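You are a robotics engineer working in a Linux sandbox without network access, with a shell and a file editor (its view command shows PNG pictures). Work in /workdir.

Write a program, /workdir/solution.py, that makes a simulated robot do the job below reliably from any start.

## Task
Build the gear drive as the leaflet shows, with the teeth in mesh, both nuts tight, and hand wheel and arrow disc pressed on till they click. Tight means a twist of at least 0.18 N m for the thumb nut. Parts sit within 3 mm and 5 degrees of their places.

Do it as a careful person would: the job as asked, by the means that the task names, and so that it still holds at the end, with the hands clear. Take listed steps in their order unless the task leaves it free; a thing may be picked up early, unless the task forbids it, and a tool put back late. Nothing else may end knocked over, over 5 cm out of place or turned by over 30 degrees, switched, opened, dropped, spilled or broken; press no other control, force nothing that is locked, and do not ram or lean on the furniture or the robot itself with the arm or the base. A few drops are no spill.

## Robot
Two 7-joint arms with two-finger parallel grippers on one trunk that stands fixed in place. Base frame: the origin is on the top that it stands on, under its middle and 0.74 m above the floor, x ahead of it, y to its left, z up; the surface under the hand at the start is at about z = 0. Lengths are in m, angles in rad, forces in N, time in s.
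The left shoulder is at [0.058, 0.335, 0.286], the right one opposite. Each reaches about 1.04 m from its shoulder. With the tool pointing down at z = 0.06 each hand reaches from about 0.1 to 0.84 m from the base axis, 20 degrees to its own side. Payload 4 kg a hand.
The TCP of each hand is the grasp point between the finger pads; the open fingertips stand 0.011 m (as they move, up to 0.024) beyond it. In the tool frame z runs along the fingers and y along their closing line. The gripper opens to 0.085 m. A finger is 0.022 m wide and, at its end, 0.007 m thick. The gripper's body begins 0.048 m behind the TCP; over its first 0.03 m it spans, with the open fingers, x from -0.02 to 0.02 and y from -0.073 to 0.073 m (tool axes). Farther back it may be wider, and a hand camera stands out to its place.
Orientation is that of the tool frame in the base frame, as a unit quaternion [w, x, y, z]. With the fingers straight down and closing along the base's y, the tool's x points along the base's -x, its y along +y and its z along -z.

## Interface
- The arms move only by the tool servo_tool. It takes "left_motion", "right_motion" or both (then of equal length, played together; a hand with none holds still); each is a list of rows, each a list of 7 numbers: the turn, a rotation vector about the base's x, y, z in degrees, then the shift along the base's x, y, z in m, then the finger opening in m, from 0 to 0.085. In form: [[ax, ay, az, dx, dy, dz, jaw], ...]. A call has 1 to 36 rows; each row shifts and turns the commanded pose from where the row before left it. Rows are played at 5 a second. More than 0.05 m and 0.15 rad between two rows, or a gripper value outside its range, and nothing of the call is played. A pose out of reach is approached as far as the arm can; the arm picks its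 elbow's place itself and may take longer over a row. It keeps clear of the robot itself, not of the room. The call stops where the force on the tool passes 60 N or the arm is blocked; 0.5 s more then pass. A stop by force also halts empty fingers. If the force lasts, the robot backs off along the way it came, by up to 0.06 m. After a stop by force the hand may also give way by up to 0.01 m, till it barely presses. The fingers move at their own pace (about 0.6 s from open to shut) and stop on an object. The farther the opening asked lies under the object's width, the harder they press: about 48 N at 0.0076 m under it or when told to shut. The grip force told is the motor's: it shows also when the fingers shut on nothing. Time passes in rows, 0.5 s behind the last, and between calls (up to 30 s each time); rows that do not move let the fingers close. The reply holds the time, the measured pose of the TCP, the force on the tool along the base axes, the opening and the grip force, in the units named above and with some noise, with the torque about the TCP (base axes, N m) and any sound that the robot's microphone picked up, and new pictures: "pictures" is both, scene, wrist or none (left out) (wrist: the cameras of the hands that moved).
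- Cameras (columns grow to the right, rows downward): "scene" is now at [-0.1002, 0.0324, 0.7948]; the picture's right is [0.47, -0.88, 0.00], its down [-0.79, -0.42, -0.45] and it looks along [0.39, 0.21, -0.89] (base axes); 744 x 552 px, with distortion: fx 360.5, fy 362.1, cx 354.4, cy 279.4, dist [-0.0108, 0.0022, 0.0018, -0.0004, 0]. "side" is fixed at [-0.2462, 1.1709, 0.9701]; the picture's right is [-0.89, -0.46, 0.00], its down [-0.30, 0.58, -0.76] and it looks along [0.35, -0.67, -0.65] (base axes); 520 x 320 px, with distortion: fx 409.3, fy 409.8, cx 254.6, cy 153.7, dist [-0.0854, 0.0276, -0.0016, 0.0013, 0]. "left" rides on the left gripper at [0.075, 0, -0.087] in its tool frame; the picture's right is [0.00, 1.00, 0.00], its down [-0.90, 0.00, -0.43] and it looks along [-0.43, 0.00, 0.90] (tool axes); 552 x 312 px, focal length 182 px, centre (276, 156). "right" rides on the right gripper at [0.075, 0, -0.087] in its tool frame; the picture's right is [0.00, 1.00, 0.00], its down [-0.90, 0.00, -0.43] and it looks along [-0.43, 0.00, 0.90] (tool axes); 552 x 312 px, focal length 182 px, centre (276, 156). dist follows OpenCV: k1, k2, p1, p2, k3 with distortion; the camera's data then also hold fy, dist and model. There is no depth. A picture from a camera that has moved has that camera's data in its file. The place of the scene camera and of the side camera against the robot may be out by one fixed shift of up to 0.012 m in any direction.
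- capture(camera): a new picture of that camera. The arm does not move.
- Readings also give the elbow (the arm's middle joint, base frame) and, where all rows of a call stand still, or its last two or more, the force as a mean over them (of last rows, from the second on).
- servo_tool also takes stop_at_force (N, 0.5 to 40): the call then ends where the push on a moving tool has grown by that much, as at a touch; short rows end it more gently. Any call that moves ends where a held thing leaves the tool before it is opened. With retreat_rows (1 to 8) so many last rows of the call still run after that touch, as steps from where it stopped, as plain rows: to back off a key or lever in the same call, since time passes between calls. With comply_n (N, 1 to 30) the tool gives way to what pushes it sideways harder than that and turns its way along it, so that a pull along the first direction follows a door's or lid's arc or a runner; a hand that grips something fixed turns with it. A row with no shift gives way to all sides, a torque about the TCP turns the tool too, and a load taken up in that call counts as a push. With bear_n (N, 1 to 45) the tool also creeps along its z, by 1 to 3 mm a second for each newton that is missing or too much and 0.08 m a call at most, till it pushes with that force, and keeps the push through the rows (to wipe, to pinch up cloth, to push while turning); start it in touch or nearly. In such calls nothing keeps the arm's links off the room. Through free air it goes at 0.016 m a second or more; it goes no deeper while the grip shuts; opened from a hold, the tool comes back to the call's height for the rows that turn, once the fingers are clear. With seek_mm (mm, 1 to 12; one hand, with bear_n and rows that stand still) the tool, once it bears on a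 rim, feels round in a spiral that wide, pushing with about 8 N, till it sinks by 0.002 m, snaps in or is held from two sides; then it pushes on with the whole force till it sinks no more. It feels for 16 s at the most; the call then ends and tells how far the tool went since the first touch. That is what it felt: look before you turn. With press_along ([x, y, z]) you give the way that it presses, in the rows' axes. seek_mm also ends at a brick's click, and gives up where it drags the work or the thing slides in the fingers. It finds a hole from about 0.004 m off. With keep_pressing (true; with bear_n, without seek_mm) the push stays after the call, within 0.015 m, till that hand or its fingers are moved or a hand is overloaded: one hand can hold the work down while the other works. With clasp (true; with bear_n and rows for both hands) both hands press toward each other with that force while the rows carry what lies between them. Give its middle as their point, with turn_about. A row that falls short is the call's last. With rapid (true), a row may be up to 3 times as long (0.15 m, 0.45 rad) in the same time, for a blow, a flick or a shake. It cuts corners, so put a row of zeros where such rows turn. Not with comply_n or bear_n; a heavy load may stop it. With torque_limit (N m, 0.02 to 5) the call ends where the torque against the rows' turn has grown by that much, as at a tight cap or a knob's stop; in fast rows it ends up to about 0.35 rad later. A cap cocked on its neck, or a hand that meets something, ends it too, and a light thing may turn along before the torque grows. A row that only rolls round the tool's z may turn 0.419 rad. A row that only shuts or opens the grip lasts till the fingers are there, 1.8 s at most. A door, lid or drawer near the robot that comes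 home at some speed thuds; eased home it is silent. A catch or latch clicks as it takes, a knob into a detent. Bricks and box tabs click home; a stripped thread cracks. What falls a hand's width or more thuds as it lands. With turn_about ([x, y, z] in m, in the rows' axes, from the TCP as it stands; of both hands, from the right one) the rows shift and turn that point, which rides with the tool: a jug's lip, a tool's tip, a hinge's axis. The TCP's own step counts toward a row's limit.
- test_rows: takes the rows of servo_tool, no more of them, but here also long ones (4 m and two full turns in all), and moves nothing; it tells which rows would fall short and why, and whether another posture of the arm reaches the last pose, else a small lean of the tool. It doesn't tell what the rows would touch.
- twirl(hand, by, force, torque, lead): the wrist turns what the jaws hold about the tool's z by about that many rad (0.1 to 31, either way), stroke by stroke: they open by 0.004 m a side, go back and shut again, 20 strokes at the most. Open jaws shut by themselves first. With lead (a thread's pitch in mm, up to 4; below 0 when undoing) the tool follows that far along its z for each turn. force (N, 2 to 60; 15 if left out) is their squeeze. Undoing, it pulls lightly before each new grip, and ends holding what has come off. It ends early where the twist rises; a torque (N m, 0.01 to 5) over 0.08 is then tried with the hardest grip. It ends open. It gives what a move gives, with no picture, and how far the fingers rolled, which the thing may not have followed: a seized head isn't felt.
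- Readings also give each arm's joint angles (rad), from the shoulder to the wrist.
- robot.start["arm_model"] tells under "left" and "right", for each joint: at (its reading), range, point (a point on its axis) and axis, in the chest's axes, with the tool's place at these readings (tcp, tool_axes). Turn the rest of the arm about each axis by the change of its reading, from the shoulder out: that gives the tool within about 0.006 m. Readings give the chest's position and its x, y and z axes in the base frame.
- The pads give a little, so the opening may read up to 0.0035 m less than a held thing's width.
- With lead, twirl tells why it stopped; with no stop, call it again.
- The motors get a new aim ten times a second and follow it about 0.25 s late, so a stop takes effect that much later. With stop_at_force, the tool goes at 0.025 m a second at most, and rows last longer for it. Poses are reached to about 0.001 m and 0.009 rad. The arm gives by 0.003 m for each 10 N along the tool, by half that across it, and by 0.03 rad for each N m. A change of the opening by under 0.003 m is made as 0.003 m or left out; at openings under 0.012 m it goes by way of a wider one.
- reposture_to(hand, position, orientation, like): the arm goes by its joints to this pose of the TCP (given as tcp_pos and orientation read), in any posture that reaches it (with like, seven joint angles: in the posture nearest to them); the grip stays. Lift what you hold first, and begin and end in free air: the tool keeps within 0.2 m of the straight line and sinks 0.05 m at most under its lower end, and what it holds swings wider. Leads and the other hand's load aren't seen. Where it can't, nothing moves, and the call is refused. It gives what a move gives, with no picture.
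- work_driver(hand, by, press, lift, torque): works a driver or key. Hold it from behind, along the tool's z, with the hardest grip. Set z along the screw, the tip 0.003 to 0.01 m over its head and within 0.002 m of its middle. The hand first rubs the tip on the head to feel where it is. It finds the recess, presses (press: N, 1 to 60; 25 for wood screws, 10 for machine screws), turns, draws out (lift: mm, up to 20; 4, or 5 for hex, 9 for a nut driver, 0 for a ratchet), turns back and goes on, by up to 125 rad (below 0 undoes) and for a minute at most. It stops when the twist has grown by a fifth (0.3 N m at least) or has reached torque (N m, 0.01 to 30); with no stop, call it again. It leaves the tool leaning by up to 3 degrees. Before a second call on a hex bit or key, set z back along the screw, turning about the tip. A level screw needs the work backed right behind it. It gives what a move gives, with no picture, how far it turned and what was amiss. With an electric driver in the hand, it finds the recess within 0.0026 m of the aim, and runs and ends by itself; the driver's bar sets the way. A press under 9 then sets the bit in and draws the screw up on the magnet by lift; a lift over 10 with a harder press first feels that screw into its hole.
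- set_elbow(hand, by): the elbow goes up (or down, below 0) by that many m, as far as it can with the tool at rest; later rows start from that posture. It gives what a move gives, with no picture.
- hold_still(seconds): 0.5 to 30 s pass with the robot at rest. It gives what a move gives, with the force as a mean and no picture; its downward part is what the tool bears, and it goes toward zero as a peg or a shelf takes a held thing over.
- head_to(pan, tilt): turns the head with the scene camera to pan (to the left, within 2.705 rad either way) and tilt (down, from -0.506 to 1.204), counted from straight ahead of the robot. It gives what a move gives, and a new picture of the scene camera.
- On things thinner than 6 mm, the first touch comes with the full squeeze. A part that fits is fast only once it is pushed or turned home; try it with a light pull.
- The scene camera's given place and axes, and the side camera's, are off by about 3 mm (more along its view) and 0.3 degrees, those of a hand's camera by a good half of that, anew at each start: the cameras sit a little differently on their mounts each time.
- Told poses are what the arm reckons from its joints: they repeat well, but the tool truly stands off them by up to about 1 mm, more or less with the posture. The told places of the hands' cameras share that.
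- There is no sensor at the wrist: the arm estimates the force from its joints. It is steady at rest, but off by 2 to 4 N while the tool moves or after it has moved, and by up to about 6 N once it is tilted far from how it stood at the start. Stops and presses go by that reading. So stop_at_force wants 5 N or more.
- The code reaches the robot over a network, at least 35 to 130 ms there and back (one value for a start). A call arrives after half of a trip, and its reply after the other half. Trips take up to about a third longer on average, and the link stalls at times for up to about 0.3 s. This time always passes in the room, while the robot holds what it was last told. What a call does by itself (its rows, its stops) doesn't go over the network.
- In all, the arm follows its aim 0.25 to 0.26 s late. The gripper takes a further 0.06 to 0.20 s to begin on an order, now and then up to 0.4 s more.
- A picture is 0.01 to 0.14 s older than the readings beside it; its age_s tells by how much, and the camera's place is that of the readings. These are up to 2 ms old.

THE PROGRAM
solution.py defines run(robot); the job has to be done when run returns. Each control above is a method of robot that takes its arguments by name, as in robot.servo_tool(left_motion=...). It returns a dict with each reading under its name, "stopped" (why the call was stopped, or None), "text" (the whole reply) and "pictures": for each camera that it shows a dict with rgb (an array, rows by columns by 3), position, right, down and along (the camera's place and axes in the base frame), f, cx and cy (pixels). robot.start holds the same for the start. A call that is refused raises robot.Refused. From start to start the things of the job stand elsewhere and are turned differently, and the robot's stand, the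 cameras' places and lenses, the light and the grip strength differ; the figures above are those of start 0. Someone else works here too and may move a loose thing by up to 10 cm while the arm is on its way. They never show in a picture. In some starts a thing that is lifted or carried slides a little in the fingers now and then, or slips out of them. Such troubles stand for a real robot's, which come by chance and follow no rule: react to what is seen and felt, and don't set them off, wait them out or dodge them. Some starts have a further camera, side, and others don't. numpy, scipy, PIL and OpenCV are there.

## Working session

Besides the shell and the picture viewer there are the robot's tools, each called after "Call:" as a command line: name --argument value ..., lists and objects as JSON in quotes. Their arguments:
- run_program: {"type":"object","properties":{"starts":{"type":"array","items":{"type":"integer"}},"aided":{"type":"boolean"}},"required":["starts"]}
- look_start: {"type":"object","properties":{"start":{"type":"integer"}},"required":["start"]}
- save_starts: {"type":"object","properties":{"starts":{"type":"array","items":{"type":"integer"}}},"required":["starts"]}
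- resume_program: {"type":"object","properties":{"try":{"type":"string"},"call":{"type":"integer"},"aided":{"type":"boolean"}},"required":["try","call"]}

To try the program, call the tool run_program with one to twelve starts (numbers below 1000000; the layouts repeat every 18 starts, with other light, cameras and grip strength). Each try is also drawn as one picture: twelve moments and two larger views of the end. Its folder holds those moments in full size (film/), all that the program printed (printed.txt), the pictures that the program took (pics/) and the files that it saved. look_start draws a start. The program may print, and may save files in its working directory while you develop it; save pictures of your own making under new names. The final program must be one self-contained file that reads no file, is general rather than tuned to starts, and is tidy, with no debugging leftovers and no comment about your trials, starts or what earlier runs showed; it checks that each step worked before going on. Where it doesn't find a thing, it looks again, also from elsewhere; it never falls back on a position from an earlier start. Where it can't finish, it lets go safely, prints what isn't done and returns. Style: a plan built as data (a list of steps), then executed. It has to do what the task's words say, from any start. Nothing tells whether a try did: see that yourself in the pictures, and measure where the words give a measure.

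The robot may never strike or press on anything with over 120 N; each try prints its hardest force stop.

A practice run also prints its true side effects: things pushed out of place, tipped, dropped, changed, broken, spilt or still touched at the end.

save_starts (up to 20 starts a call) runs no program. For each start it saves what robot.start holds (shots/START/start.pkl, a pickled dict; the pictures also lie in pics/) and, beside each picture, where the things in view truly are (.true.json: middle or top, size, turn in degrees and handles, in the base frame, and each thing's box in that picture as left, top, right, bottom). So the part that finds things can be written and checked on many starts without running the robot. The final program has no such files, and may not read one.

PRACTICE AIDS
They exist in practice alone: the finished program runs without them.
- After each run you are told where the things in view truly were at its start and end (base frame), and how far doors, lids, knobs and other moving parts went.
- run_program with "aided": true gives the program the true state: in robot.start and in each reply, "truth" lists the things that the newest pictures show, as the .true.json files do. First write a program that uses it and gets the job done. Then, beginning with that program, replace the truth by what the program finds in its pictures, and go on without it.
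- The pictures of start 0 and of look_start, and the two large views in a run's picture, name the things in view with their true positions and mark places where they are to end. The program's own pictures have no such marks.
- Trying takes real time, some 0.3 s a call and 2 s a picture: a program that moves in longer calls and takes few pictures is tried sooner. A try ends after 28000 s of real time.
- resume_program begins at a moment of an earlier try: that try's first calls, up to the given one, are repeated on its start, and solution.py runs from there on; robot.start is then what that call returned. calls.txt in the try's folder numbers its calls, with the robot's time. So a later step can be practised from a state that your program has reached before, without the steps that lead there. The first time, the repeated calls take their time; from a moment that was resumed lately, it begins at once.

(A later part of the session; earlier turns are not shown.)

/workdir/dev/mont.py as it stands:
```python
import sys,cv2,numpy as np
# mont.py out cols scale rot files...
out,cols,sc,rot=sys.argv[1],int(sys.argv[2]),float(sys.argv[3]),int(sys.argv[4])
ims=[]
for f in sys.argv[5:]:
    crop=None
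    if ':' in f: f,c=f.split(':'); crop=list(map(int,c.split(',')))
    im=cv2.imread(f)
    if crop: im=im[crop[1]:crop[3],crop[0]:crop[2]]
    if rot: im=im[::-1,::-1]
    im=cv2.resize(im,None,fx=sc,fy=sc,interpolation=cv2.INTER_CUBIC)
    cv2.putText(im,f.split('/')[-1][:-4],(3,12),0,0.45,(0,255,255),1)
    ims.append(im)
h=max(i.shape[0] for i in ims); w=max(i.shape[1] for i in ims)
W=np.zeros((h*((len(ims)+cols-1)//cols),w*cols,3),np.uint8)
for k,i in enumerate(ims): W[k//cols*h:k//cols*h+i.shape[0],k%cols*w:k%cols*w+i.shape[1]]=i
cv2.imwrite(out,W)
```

Call:
run_program --starts '[1]' --aided true

```text
start 1: the program ran to its end; ended at 51 s after 44 calls; force stops 0; side effects: none; picture: runs/004_start1/film.png
truly, at the start (base frame, m): gear drive bed middle [0.253, -0.028, 0.031], turned -91.0 degrees; red pinion middle [0.415, 0.28, 0.03], turned -90.0 degrees; yellow double gear middle [0.33, 0.2, 0.015], turned -90.0 degrees; green double gear middle [0.325, 0.282, 0.015], turned -90.0 degrees; blue gear middle [0.415, 0.202, 0.02], turned -90.0 degrees; short spacer middle [0.141, 0.163, 0.005], turned -114.0 degrees; short spacer middle [0.052, 0.199, 0.005], turned -53.0 degrees; tall spacer middle [0.159, 0.215, 0.01], turned 15.0 degrees; bridge bar middle [0.345, -0.346, 0.016], turned 0.0 degrees; thumb nut middle [0.136, -0.23, 0.008], turned 148.0 degrees; thumb nut middle [0.152, -0.319, 0.008], turned -85.0 degrees; orange hand wheel middle [0.449, -0.227, 0.02], turned -51.0 degrees; black arrow disc middle [0.345, -0.252, 0.011], turned 29.0 degrees; fittings tray middle [0.345, -0.29, 0.007], turned -90.0 degrees; gear drive leaflet middle [0.6, -0.028, 0.133], turned -91.0 degrees; gear tray middle [0.33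, 0.24, 0.006], turned -90.0 degrees
truly, at the end (base frame, m): gear drive bed middle [0.253, -0.028, 0.031], turned -91.0 degrees; red pinion middle [0.415, 0.28, 0.03], turned -90.0 degrees; yellow double gear middle [0.33, 0.2, 0.015], turned -90.0 degrees; green double gear middle [0.325, 0.282, 0.015], turned -90.0 degrees; blue gear middle [0.415, 0.202, 0.02], turned -90.0 degrees; short spacer middle [0.141, 0.163, 0.005], turned -114.0 degrees; short spacer middle [0.052, 0.199, 0.005], turned -53.0 degrees; tall spacer middle [0.159, 0.215, 0.01], turned 15.0 degrees; bridge bar middle [0.345, -0.346, 0.016], turned 0.0 degrees; thumb nut middle [0.136, -0.23, 0.008], turned 148.0 degrees; thumb nut middle [0.152, -0.319, 0.008], turned -85.0 degrees; orange hand wheel middle [0.449, -0.227, 0.02], turned -51.0 degrees; black arrow disc middle [0.345, -0.252, 0.011], turned 29.0 degrees; gear tray middle [0.33, 0.24, 0.006], turned -90.0 degrees; teal t-shirt middle [0.303, 0.511, 0.036], its own corners (two of the hem, then the upper outer ends) [[0.196, 0.527, 0.002], [0.314, 0.538, 0.002], [0.218, 0.393, 0.013], [0.227, 0.596, 0.001]], the middle of its top edge [0.415, 0.475, 0.004], 13% lying open; fittings tray middle [0.345, -0.29, 0.007], turned -90.0 degrees
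0 [ 0.4505 -0.2265  0.0812] [-0.246, 0.688, -0.744, 1.946, 0.665, 0.77, 2.258]
1 [ 0.3457 -0.3161  0.0479] [-0.339, 1.429, -1.56, 2.248, 1.321, 1.894, 2.798]
2 [ 0.3431 -0.3417  0.061 ] [-0.71, 1.723, -2.056, 2.34, 1.33, 2.049, 3.06]
time_s: 19.2
left_tcp_pos: [0.4421, 0.1251, 0.2788]
left_orientation: [-0.001, 0.0, 1.0, 0.0]
left_force: [0.4, -0.4, 0.1]
left_wrist_torque: [-0.01, 0.09, 0.01]
left_width: 0.0853
left_finger_force: 0.1
left_joint angles: [0.119, 0.377, -0.531, 1.541, 0.194, 1.279, 2.468]
left_elbow: [0.212, 0.3181, 0.678]
right_tcp_pos: [0.1981, -0.2141, 0.1273]
right_orientation: [-0.001, -0.707, 0.707, 0.001]
right_force: [0.5, 0.3, 0.8]
right_wrist_torque: [0.06, 0.17, 0.03]
right_width: 0.0853
right_finger_force: 0.2
right_joint angles: [-0.243, 1.107, -2.005, 2.531, 0.962, 1.419, 2.367]
right_elbow: [0.4189, -0.434, 0.4787]
right hand out of reach, approached as far as the arm can: row 2 (row 2: joint 4 at its end (1 is at the shoulder); short by 0.006 m and 0.0 rad)
right joints allow a turn about the tool's z of: [6.283, -0.873]
chest position: [-0.0, -0.0, 0.2859]
chest axes: [[1.0, 0.0, 0.0], [0.0, 1.0, 0.0], [0.0, 0.0, 1.0]]
head pan, tilt: [-0.243, 1.152]
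taken
3 [0.3998 0.2396 0.079 ] [-0.105, 0.792, -0.466, 1.703, 0.215, 1.154, 2.707]
4 [0.3172 0.24   0.0898] [0.325, 0.281, -0.115, 2.529, 0.614, 0.194, 2.11]
5 [ 0.2837 -0.0277  0.088 ] [0.468, 0.831, -0.529, 1.606, 0.038, 1.073, 2.22]
6 [ 0.2545 -0.0284  0.0974] [0.819, 0.553, -0.353, 1.93, 0.279, 0.703, 1.806]
7 [ 0.2107 -0.0273  0.1137] [1.478, 0.452, 0.044, 2.094, 0.579, 0.632, 1.229]
8 [0.3577 0.3001 0.1017] [-0.829, 2.091, -2.574, 2.295, 1.278, 2.049, 3.056]
```

View /workdir/runs/004_start1/film.png

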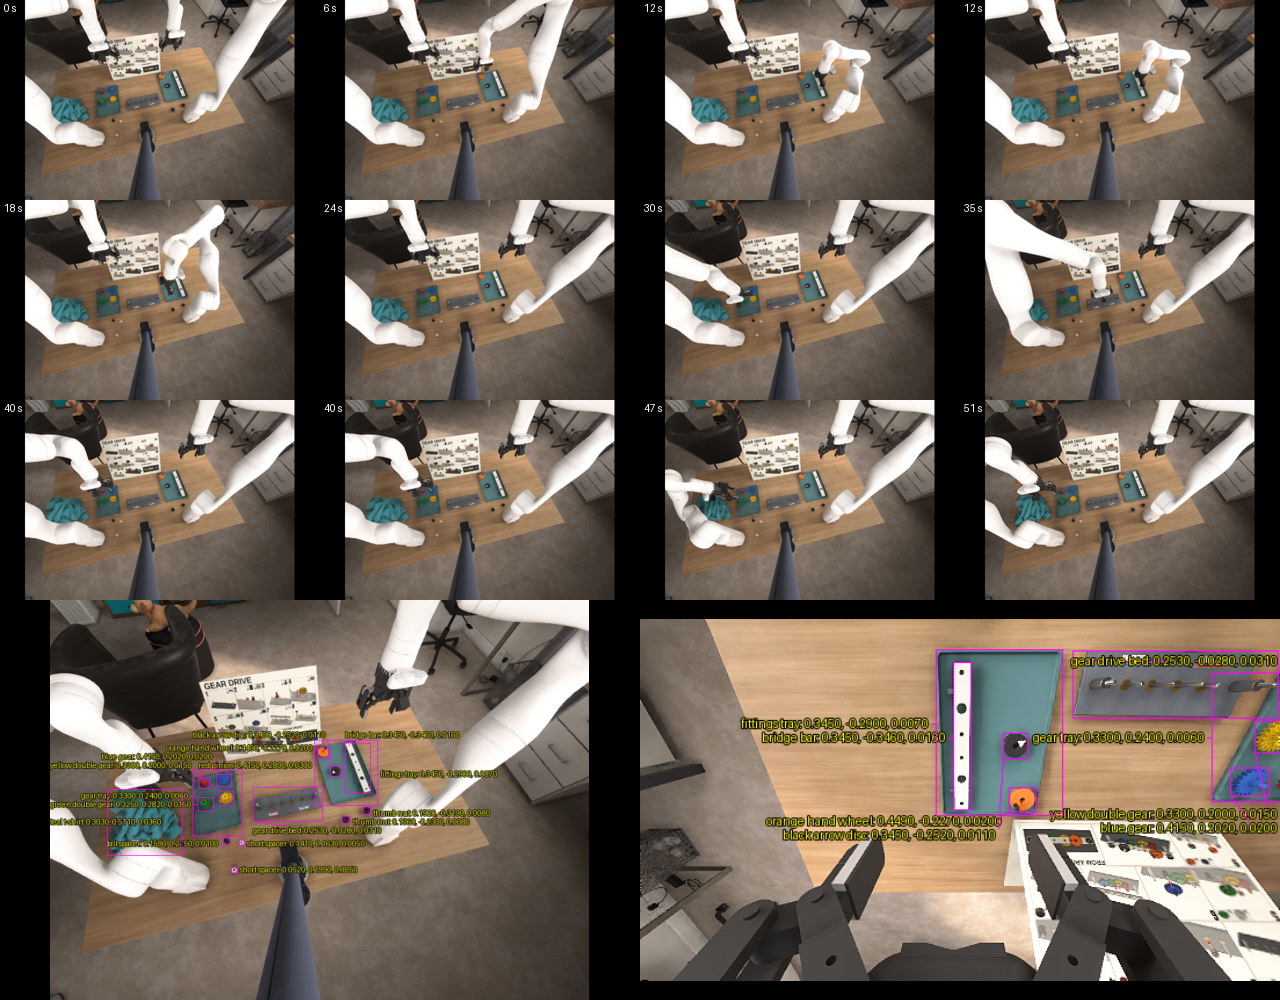

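```bash
cd /workdir; ls runs/004_start1/pics/*.png; python3 dev/mont.py tmp/m.png 2 1.7 1 $(ls runs/004_start1/pics/*right.png | tail -n +2 | head -6);  python3 dev/mont.py tmp/m2.png 2 1.7 1 $(ls runs/004_start1/pics/*left.png | tail -n +2 | head -6); cat runs/004_start1/calls.txt | tail -3
```

```text
runs/004_start1/pics/000_left.png
runs/004_start1/pics/000_right.png
runs/004_start1/pics/000_scene.png
runs/004_start1/pics/000_side.png
runs/004_start1/pics/003_right.png
runs/004_start1/pics/005_right.png
runs/004_start1/pics/009_right.png
runs/004_start1/pics/013_right.png
runs/004_start1/pics/016_right.png
runs/004_start1/pics/019_right.png
runs/004_start1/pics/024_right.png
runs/004_start1/pics/030_left.png
runs/004_start1/pics/034_left.png
runs/004_start1/pics/038_left.png
runs/004_start1/pics/042_left.png
runs/004_start1/pics/045_left.png
runs/004_start1/pics/051_left.png
42 48.0 s servo_tool
43 48.0 s capture
44 50.8 s servo_tool
```

View /workdir/tmp/m.png

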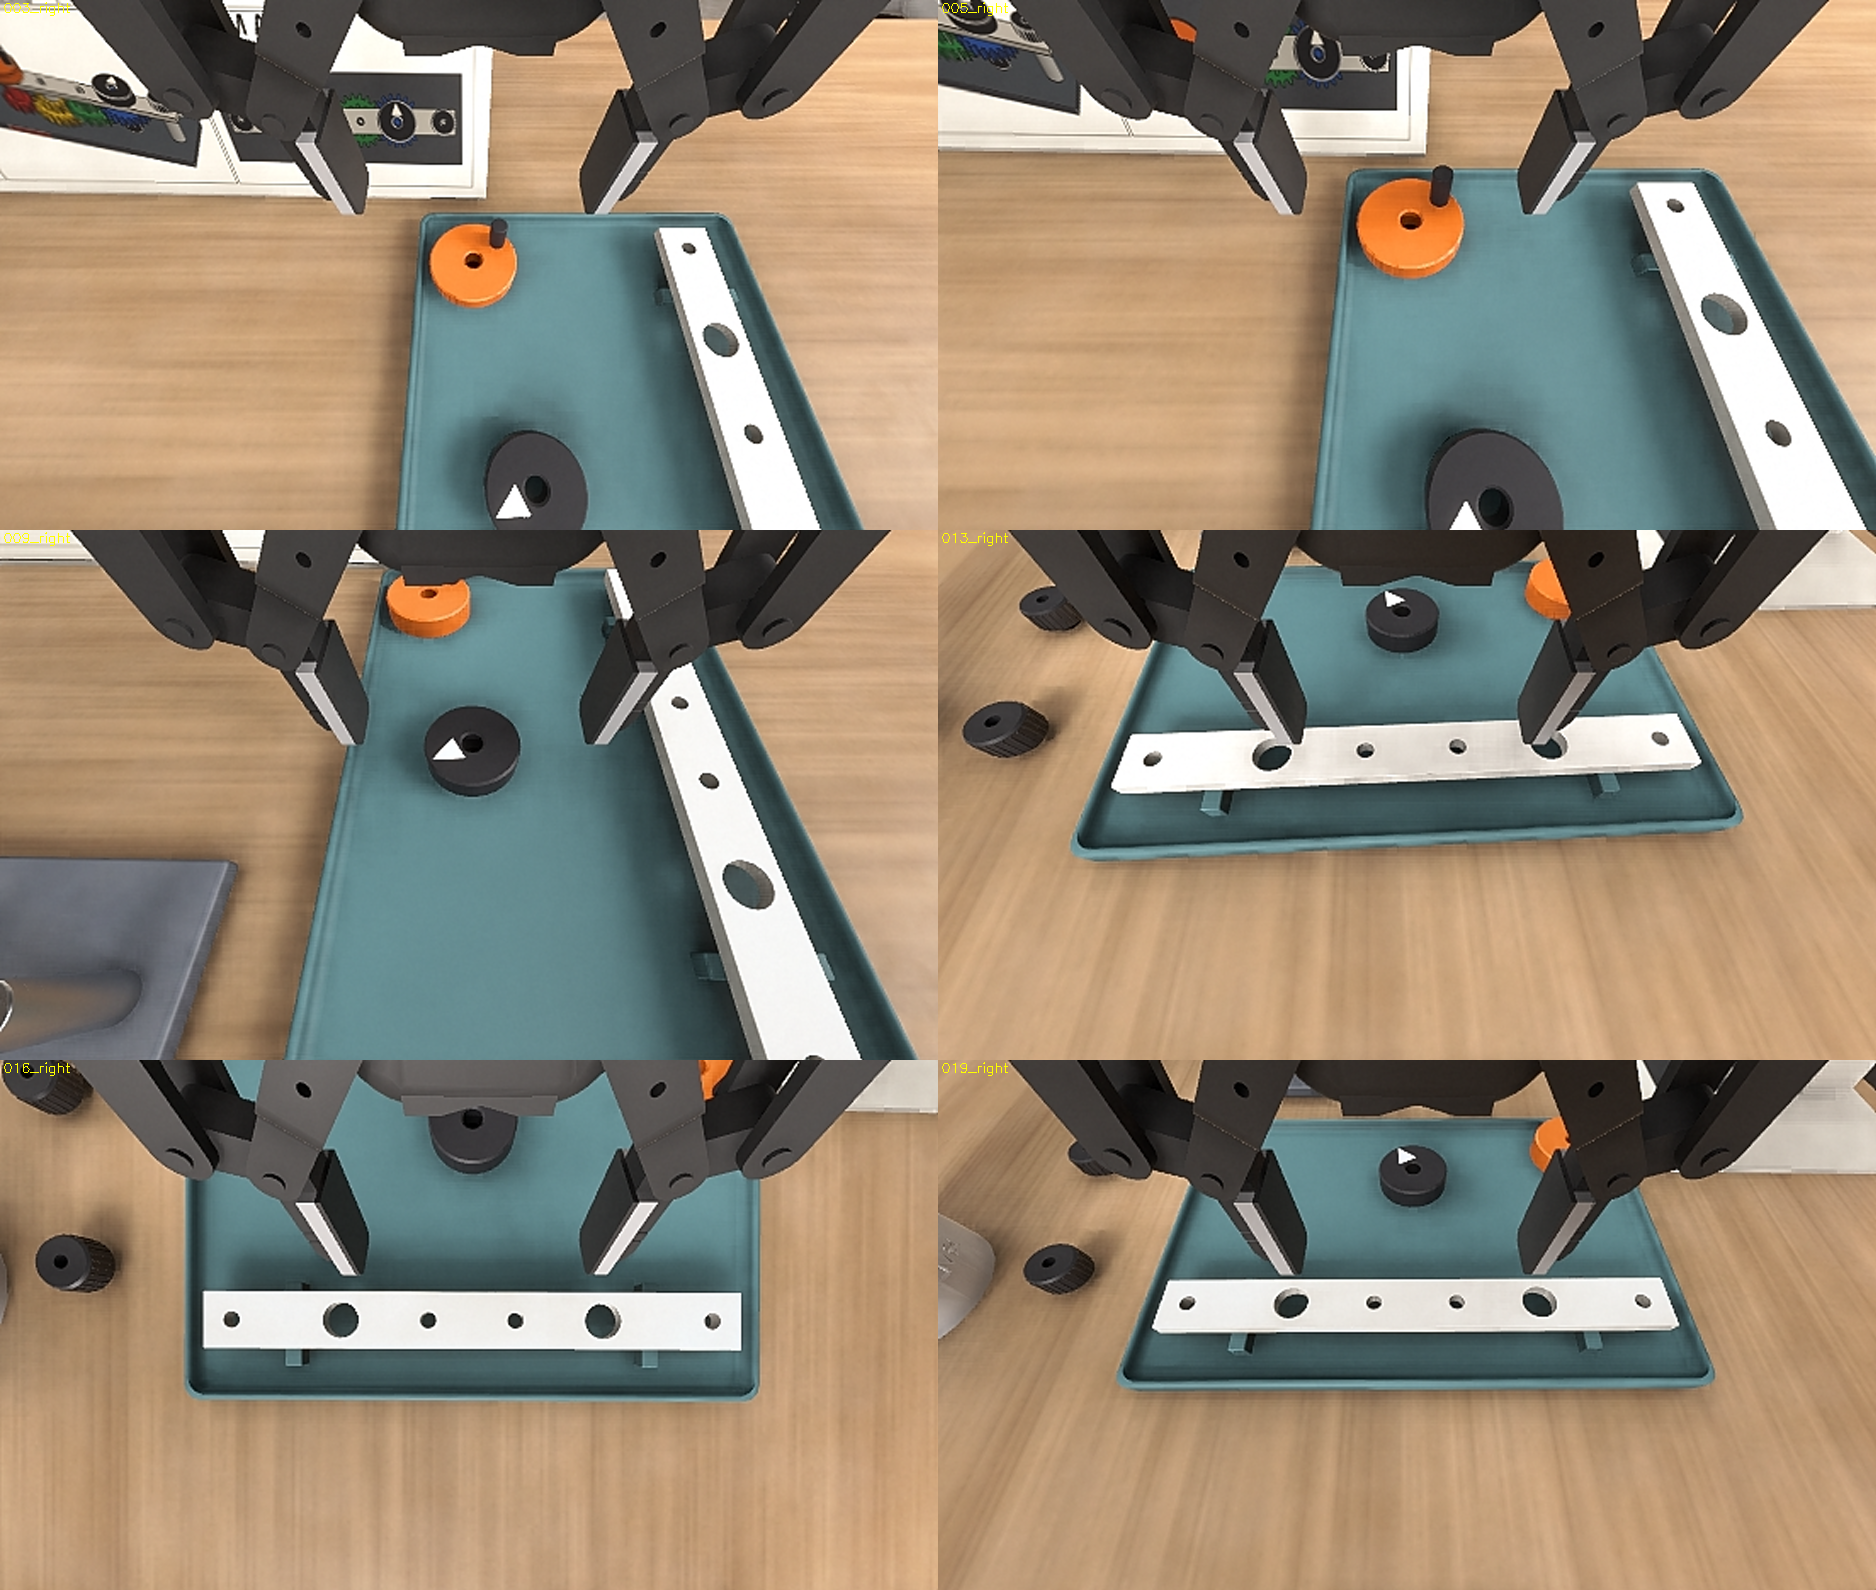

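View /workdir/tmp/m2.png

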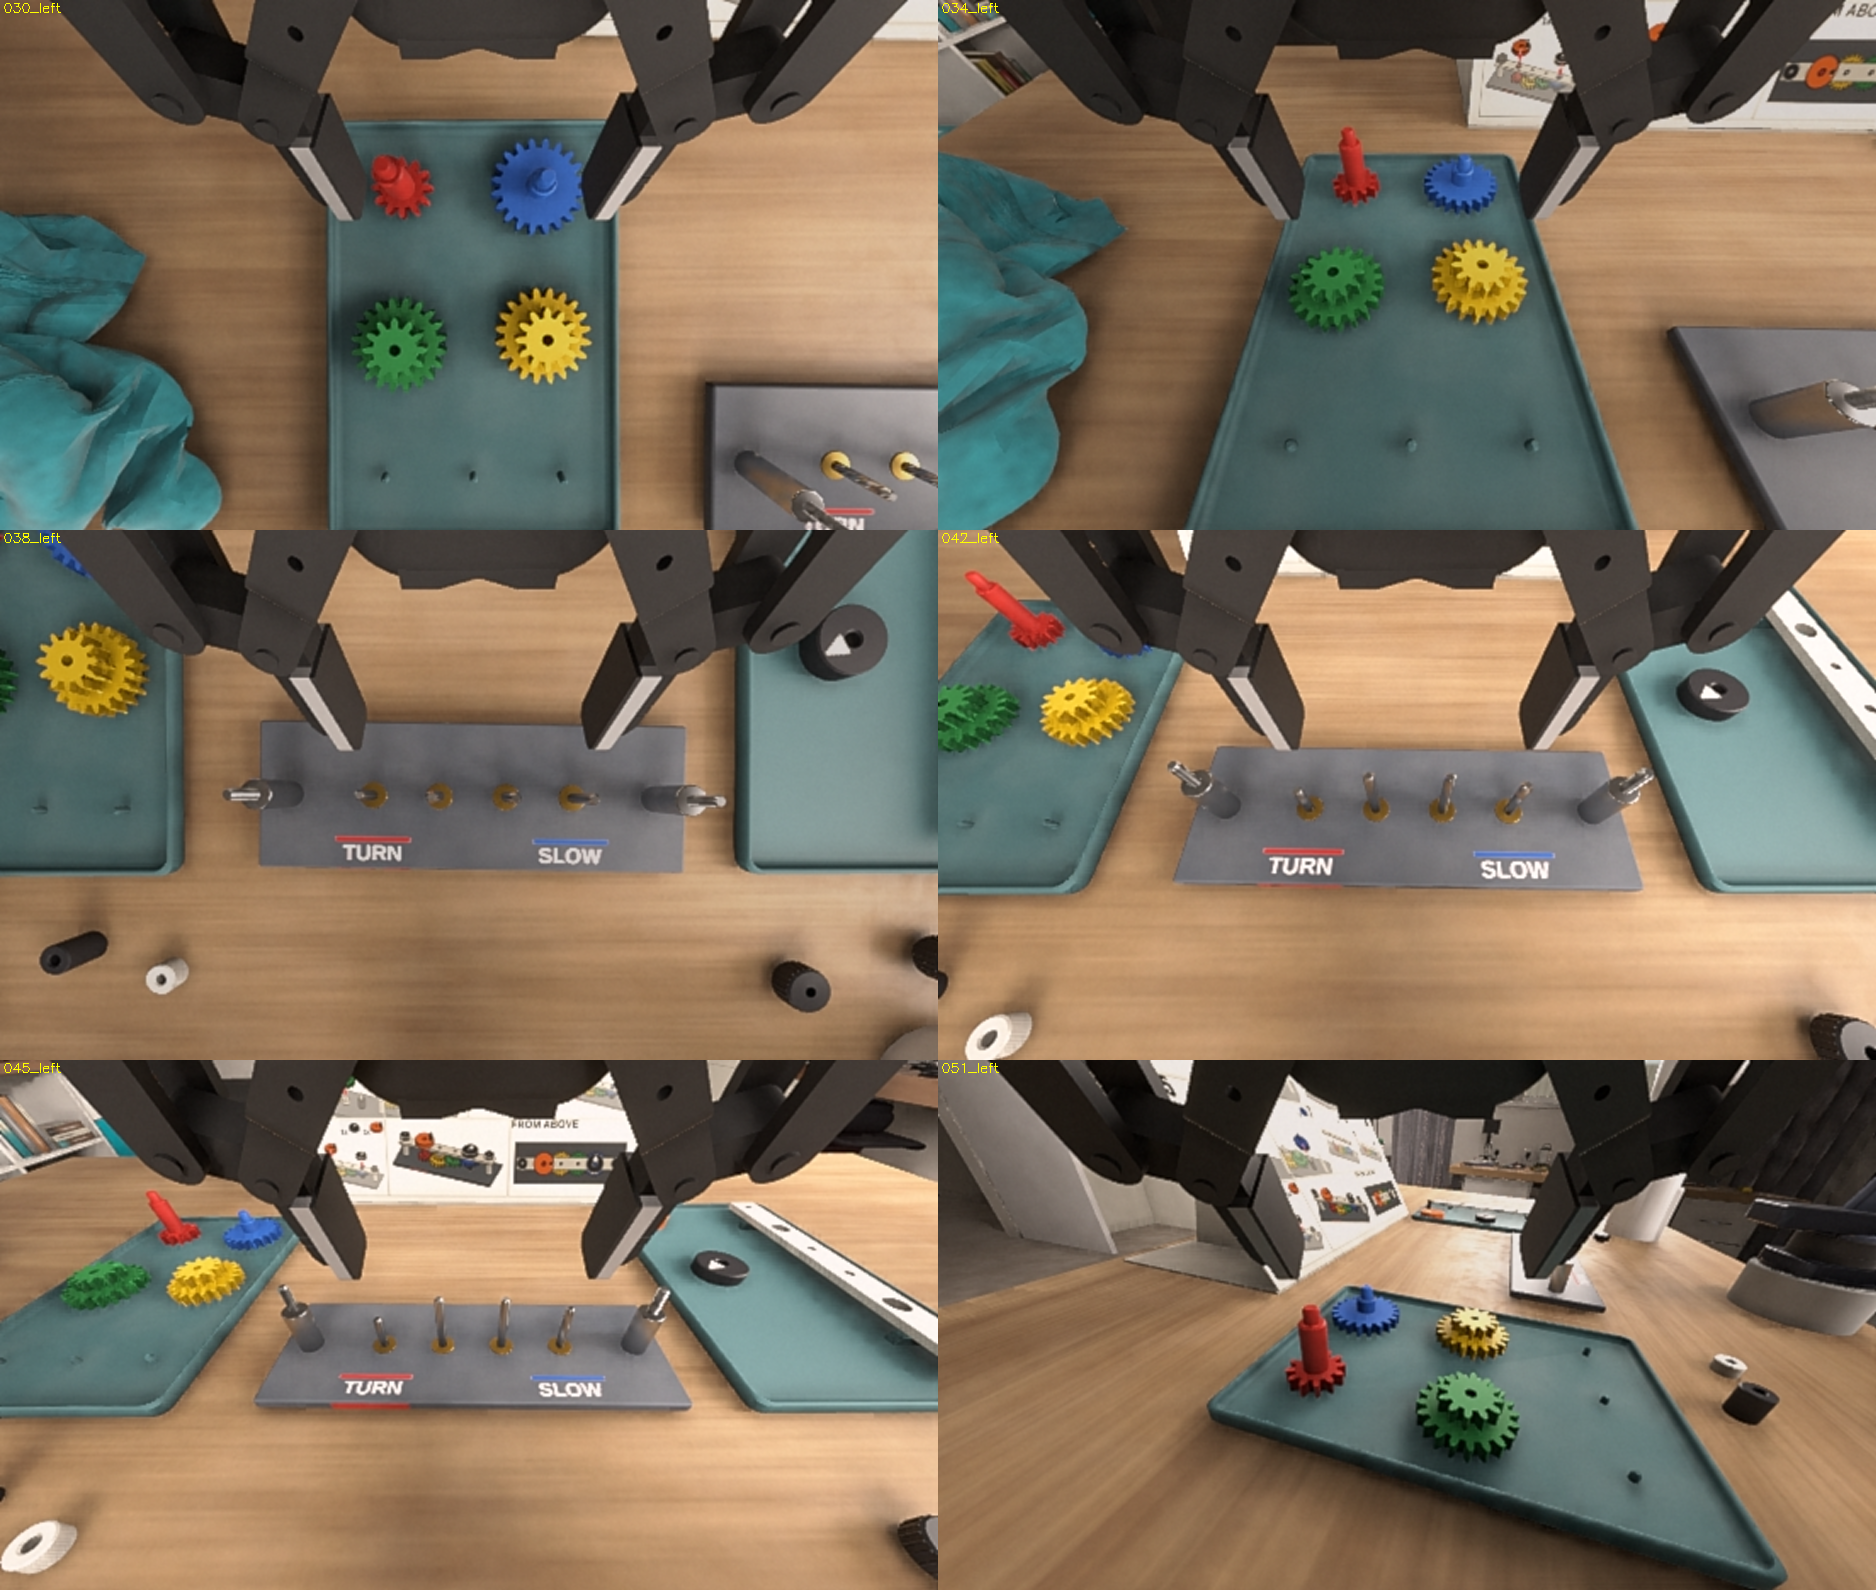

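```bash
cd /workdir; cat > dev/u.py <<'E'
import numpy as np, cv2, pickle
from scipy.spatial.transform import Rotation as Rot
def load(f): return pickle.load(open(f,'rb'))
def proj(pic,P):
    d=np.asarray(P,float)-pic['position']
    z=d@pic['along']
    return np.stack([pic['cx']+pic['f']*(d@pic['right'])/z,pic['cy']+pic['f']*(d@pic['down'])/z],-1)
def ortho(pic,c,ex,ey,sx,sy,res):
    u=np.arange(-sx,sx,res); v=np.arange(sy,-sy,-res)
    U,V=np.meshgrid(u,v)
    P=np.array(c)+U[...,None]*np.array(ex)+V[...,None]*np.array(ey)
    q=(proj(pic,P)-0.5).astype(np.float32)
    im=cv2.remap(pic['rgb'][...,::-1].copy(),q[...,0],q[...,1],cv2.INTER_CUBIC)
    for x in np.arange(-20,21)*0.01:
        if abs(x)<sx:
            i=int((x+sx)/res); im[::4,i]=(0,255,255); cv2.putText(im,f'{x*1000:.0f}',(i+2,10),0,0.35,(0,255,255),1)
        if abs(x)<sy:
            i=int((sy-x)/res); im[i,::4]=(0,255,255); cv2.putText(im,f'{x*1000:.0f}',(2,i-2),0,0.35,(0,255,255),1)
    return im
def tile(ims,cols):
    h=max(i.shape[0] for i in ims); w=max(i.shape[1] for i in ims)
    W=np.zeros((h*((len(ims)+cols-1)//cols),w*cols,3),np.uint8)
    for k,i in enumerate(ims): W[k//cols*h:k//cols*h+i.shape[0],k%cols*w:k%cols*w+i.shape[1]]=i
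    return W
E
cat > tmp/a.py <<'E'
import sys; sys.path.insert(0,'dev')
from u import *
D='runs/004_start1/'
a=np.radians(-91); ex=[np.cos(a),np.sin(a),0]; ey=[-np.sin(a),np.cos(a),0]
ims=[ortho(load(D+'p05.pkl')[0],[0.253,-0.028,0.008],ex,ey,0.14,0.052,0.00016),
ortho(load(D+'p07.pkl')[0],[0.253,-0.028,0.03],ex,[0,0,1],0.14,0.04,0.00016),
ortho(load(D+'p01.pkl')[0],[0.345,-0.346,0.019],[1,0,0],[0,1,0],0.14,0.02,0.00016)]
cv2.imwrite('tmp/m.png',np.vstack(ims))
for n in ['p00','p01','p05','p07']:
    pic,l=load(D+n+'.pkl'); h='right' if n<'p03' else 'left'
    q=l[h+'_orientation']; R=Rot.from_quat([q[1],q[2],q[3],q[0]]).as_matrix()
    print(R.T@(pic['position']-l[h+'_tcp_pos']),R.T@pic['right'],R.T@pic['along'],pic['age_s'],pic['position'],pic['along'])
E
python3 tmp/a.py
```

```text
[ 0.0754  0.0007 -0.0872] [7.0e-04 1.0e+00 1.1e-03] [-4.311e-01 -7.000e-04  9.023e-01] 0.042 [ 0.3751 -0.2258  0.1684] [ 4.311e-01 -7.000e-04 -9.023e-01]
[ 0.07528961  0.00066261 -0.08745985] [-4.09364672e-04  1.00001512e+00  9.79510658e-05] [-4.29117994e-01 -3.65234382e-04  9.03248528e-01] 0.033 [ 0.3452 -0.3466  0.1592] [ 5.e-04  2.e-04 -1.e+00]
[ 0.07569971  0.0003     -0.08731617] [2.83332251e-04 1.00000000e+00 1.24888864e-03] [-0.4315019  -0.0011      0.90212879] 0.023 [ 0.2537 -0.0274  0.1996] [-0.0055 -0.0011 -1.    ]
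[ 0.0754656   0.00018725 -0.08748302] [0.00182153 1.00000065 0.00121762] [-4.30668076e-01 -2.97647980e-04  9.02421764e-01] 0.029 [ 0.1097 -0.0269  0.1698] [ 0.7154 -0.001  -0.6986]
```

View /workdir/tmp/m.png

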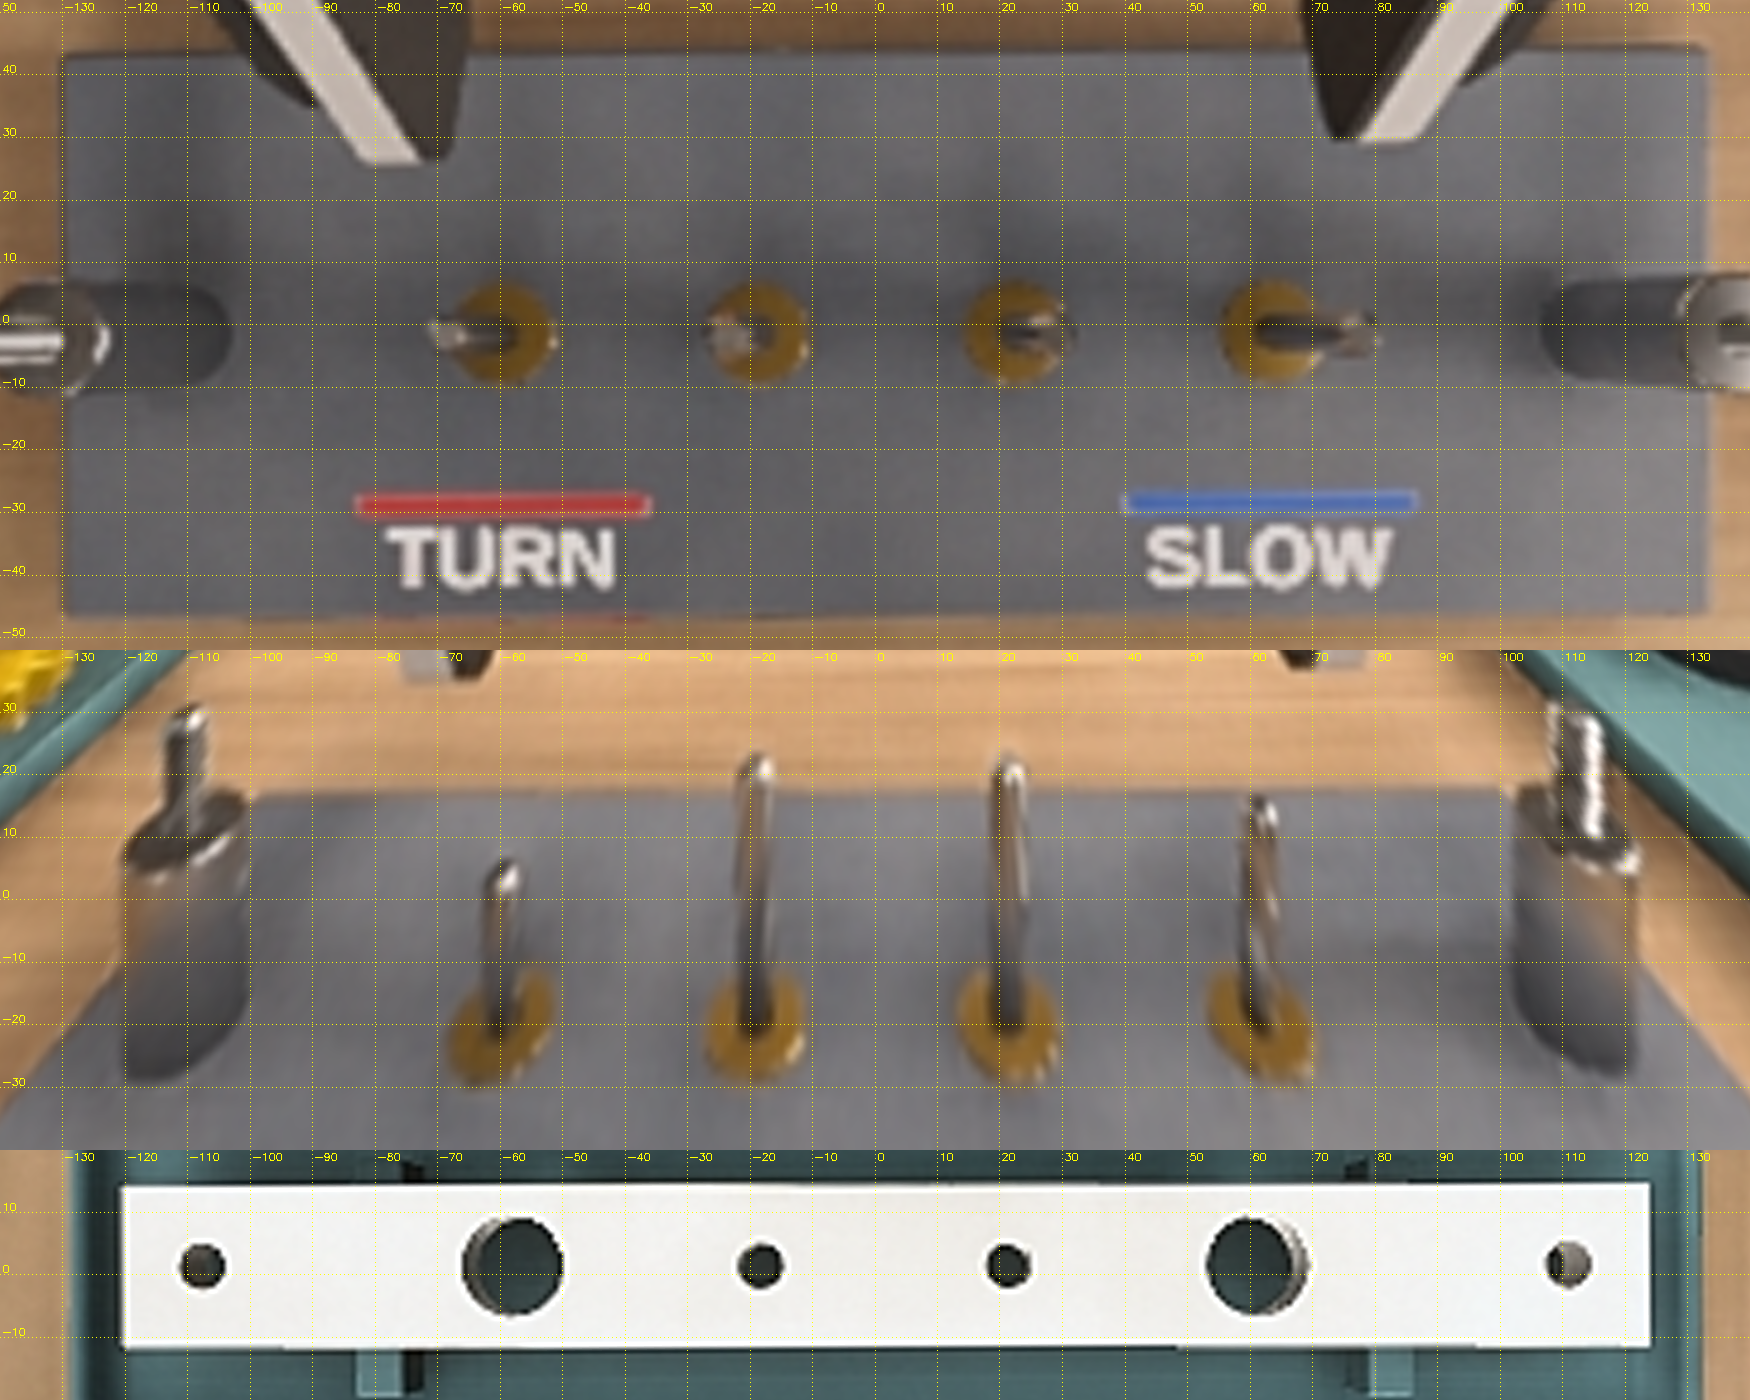

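```bash
cd /workdir; cat > tmp/k.py <<'E'
import sys; sys.path.insert(0,'dev')
from u import *
np.set_printoptions(precision=4,suppress=True)
for s in (0,1,7):
  d=load(f'shots/{s}/start.pkl')
  for h in ('left','right'):
    m=d['arm_model'][h]
    T=np.eye(4); P=[];A=[]
    for q,p,a in zip(m['at'],m['point'],m['axis']):
        P.append(T[:3,:3]@p+T[:3,3]+d['chest position']); A.append(T[:3,:3]@a)
        R=Rot.from_rotvec(-q*np.array(a)/np.linalg.norm(a)).as_matrix()
        E=np.eye(4);E[:3,:3]=R;E[:3,3]=p-R@p
        T=T@E
    if s<7: print(h);print(np.hstack([P,A]))
    print(T[:3,:3]@m['tcp']+T[:3,3]+d['chest position']); print((T[:3,:3]@np.array(m['tool_axes']).T).T.ravel())
E
python3 tmp/k.py; python3 dev/mont.py tmp/m.png 3 1.3 0 shots/{1,3,4,5,6,7,8,10,11}/pics/000_side.png
```

```text
left
[[ 0.0599  0.3301  0.1576  0.      0.     -1.    ]
 [ 0.0599  0.3355  0.2859 -0.      1.      0.    ]
 [ 0.0598  0.3419  0.4963 -0.0001  0.      1.    ]
 [ 0.0599  0.3355  0.7067 -0.0001  1.     -0.    ]
 [ 0.0599  0.3291  0.9152 -0.     -0.      1.    ]
 [ 0.0599  0.329   1.021  -0.0001  1.0001 -0.    ]
 [ 0.0599  0.3288  1.1884  0.     -0.0001  1.    ]]
[0.0599 0.3288 1.3305]
[-1.     -0.0002  0.      0.0002 -1.     -0.0001  0.     -0.0001  1.    ]
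right
[[ 0.0599 -0.3299  0.1576  0.      0.      1.    ]
 [ 0.0599 -0.3353  0.2859  0.      1.      0.    ]
 [ 0.0599 -0.3417  0.4963 -0.      0.     -1.    ]
 [ 0.0599 -0.3353  0.7067  0.0001  1.     -0.    ]
 [ 0.0599 -0.3288  0.9151 -0.0001 -0.     -1.    ]
 [ 0.0599 -0.3287  1.021   0.0001  1.     -0.    ]
 [ 0.0599 -0.3285  1.1884 -0.0001 -0.     -1.    ]]
[ 0.0599 -0.3286  1.3305]
[-1.     -0.      0.0001  0.     -1.      0.      0.0001  0.      1.    ]
left
[[ 0.06    0.33    0.1576  0.      0.     -1.    ]
 [ 0.06    0.3353  0.2859  0.      1.      0.    ]
 [ 0.06    0.3418  0.4963  0.      0.      1.    ]
 [ 0.0601  0.3354  0.7067 -0.0001  1.      0.    ]
 [ 0.0601  0.329   0.9152  0.     -0.0001  1.    ]
 [ 0.0601  0.3288  1.021   0.      1.      0.    ]
 [ 0.0601  0.3287  1.1884  0.0001 -0.0001  1.    ]]
[0.0602 0.3287 1.3305]
[-1.      0.0001  0.0001 -0.0001 -1.     -0.0001  0.0001 -0.0001  1.    ]
right
[[ 0.06   -0.33    0.1576  0.      0.      1.    ]
 [ 0.06   -0.3354  0.2859  0.      1.      0.    ]
 [ 0.06   -0.3417  0.4963 -0.     -0.     -1.    ]
 [ 0.06   -0.3354  0.7067  0.0001  1.     -0.    ]
 [ 0.0601 -0.329   0.9151  0.     -0.0001 -1.    ]
 [ 0.06   -0.3288  1.021   0.      1.     -0.0001]
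 [ 0.06   -0.3286  1.1885 -0.     -0.0001 -1.    ]]
[ 0.0599 -0.3285  1.3305]
[-1.      0.      0.     -0.     -1.      0.0001  0.      0.0001  1.    ]
[0.0601 0.3285 1.3304]
[-1.     -0.0001  0.0001  0.0001 -1.     -0.0001  0.0001 -0.0001  1.    ]
[ 0.06   -0.3289  1.3305]
[-1.     -0.0001 -0.      0.0001 -1.     -0.0001 -0.     -0.      1.    ]
```

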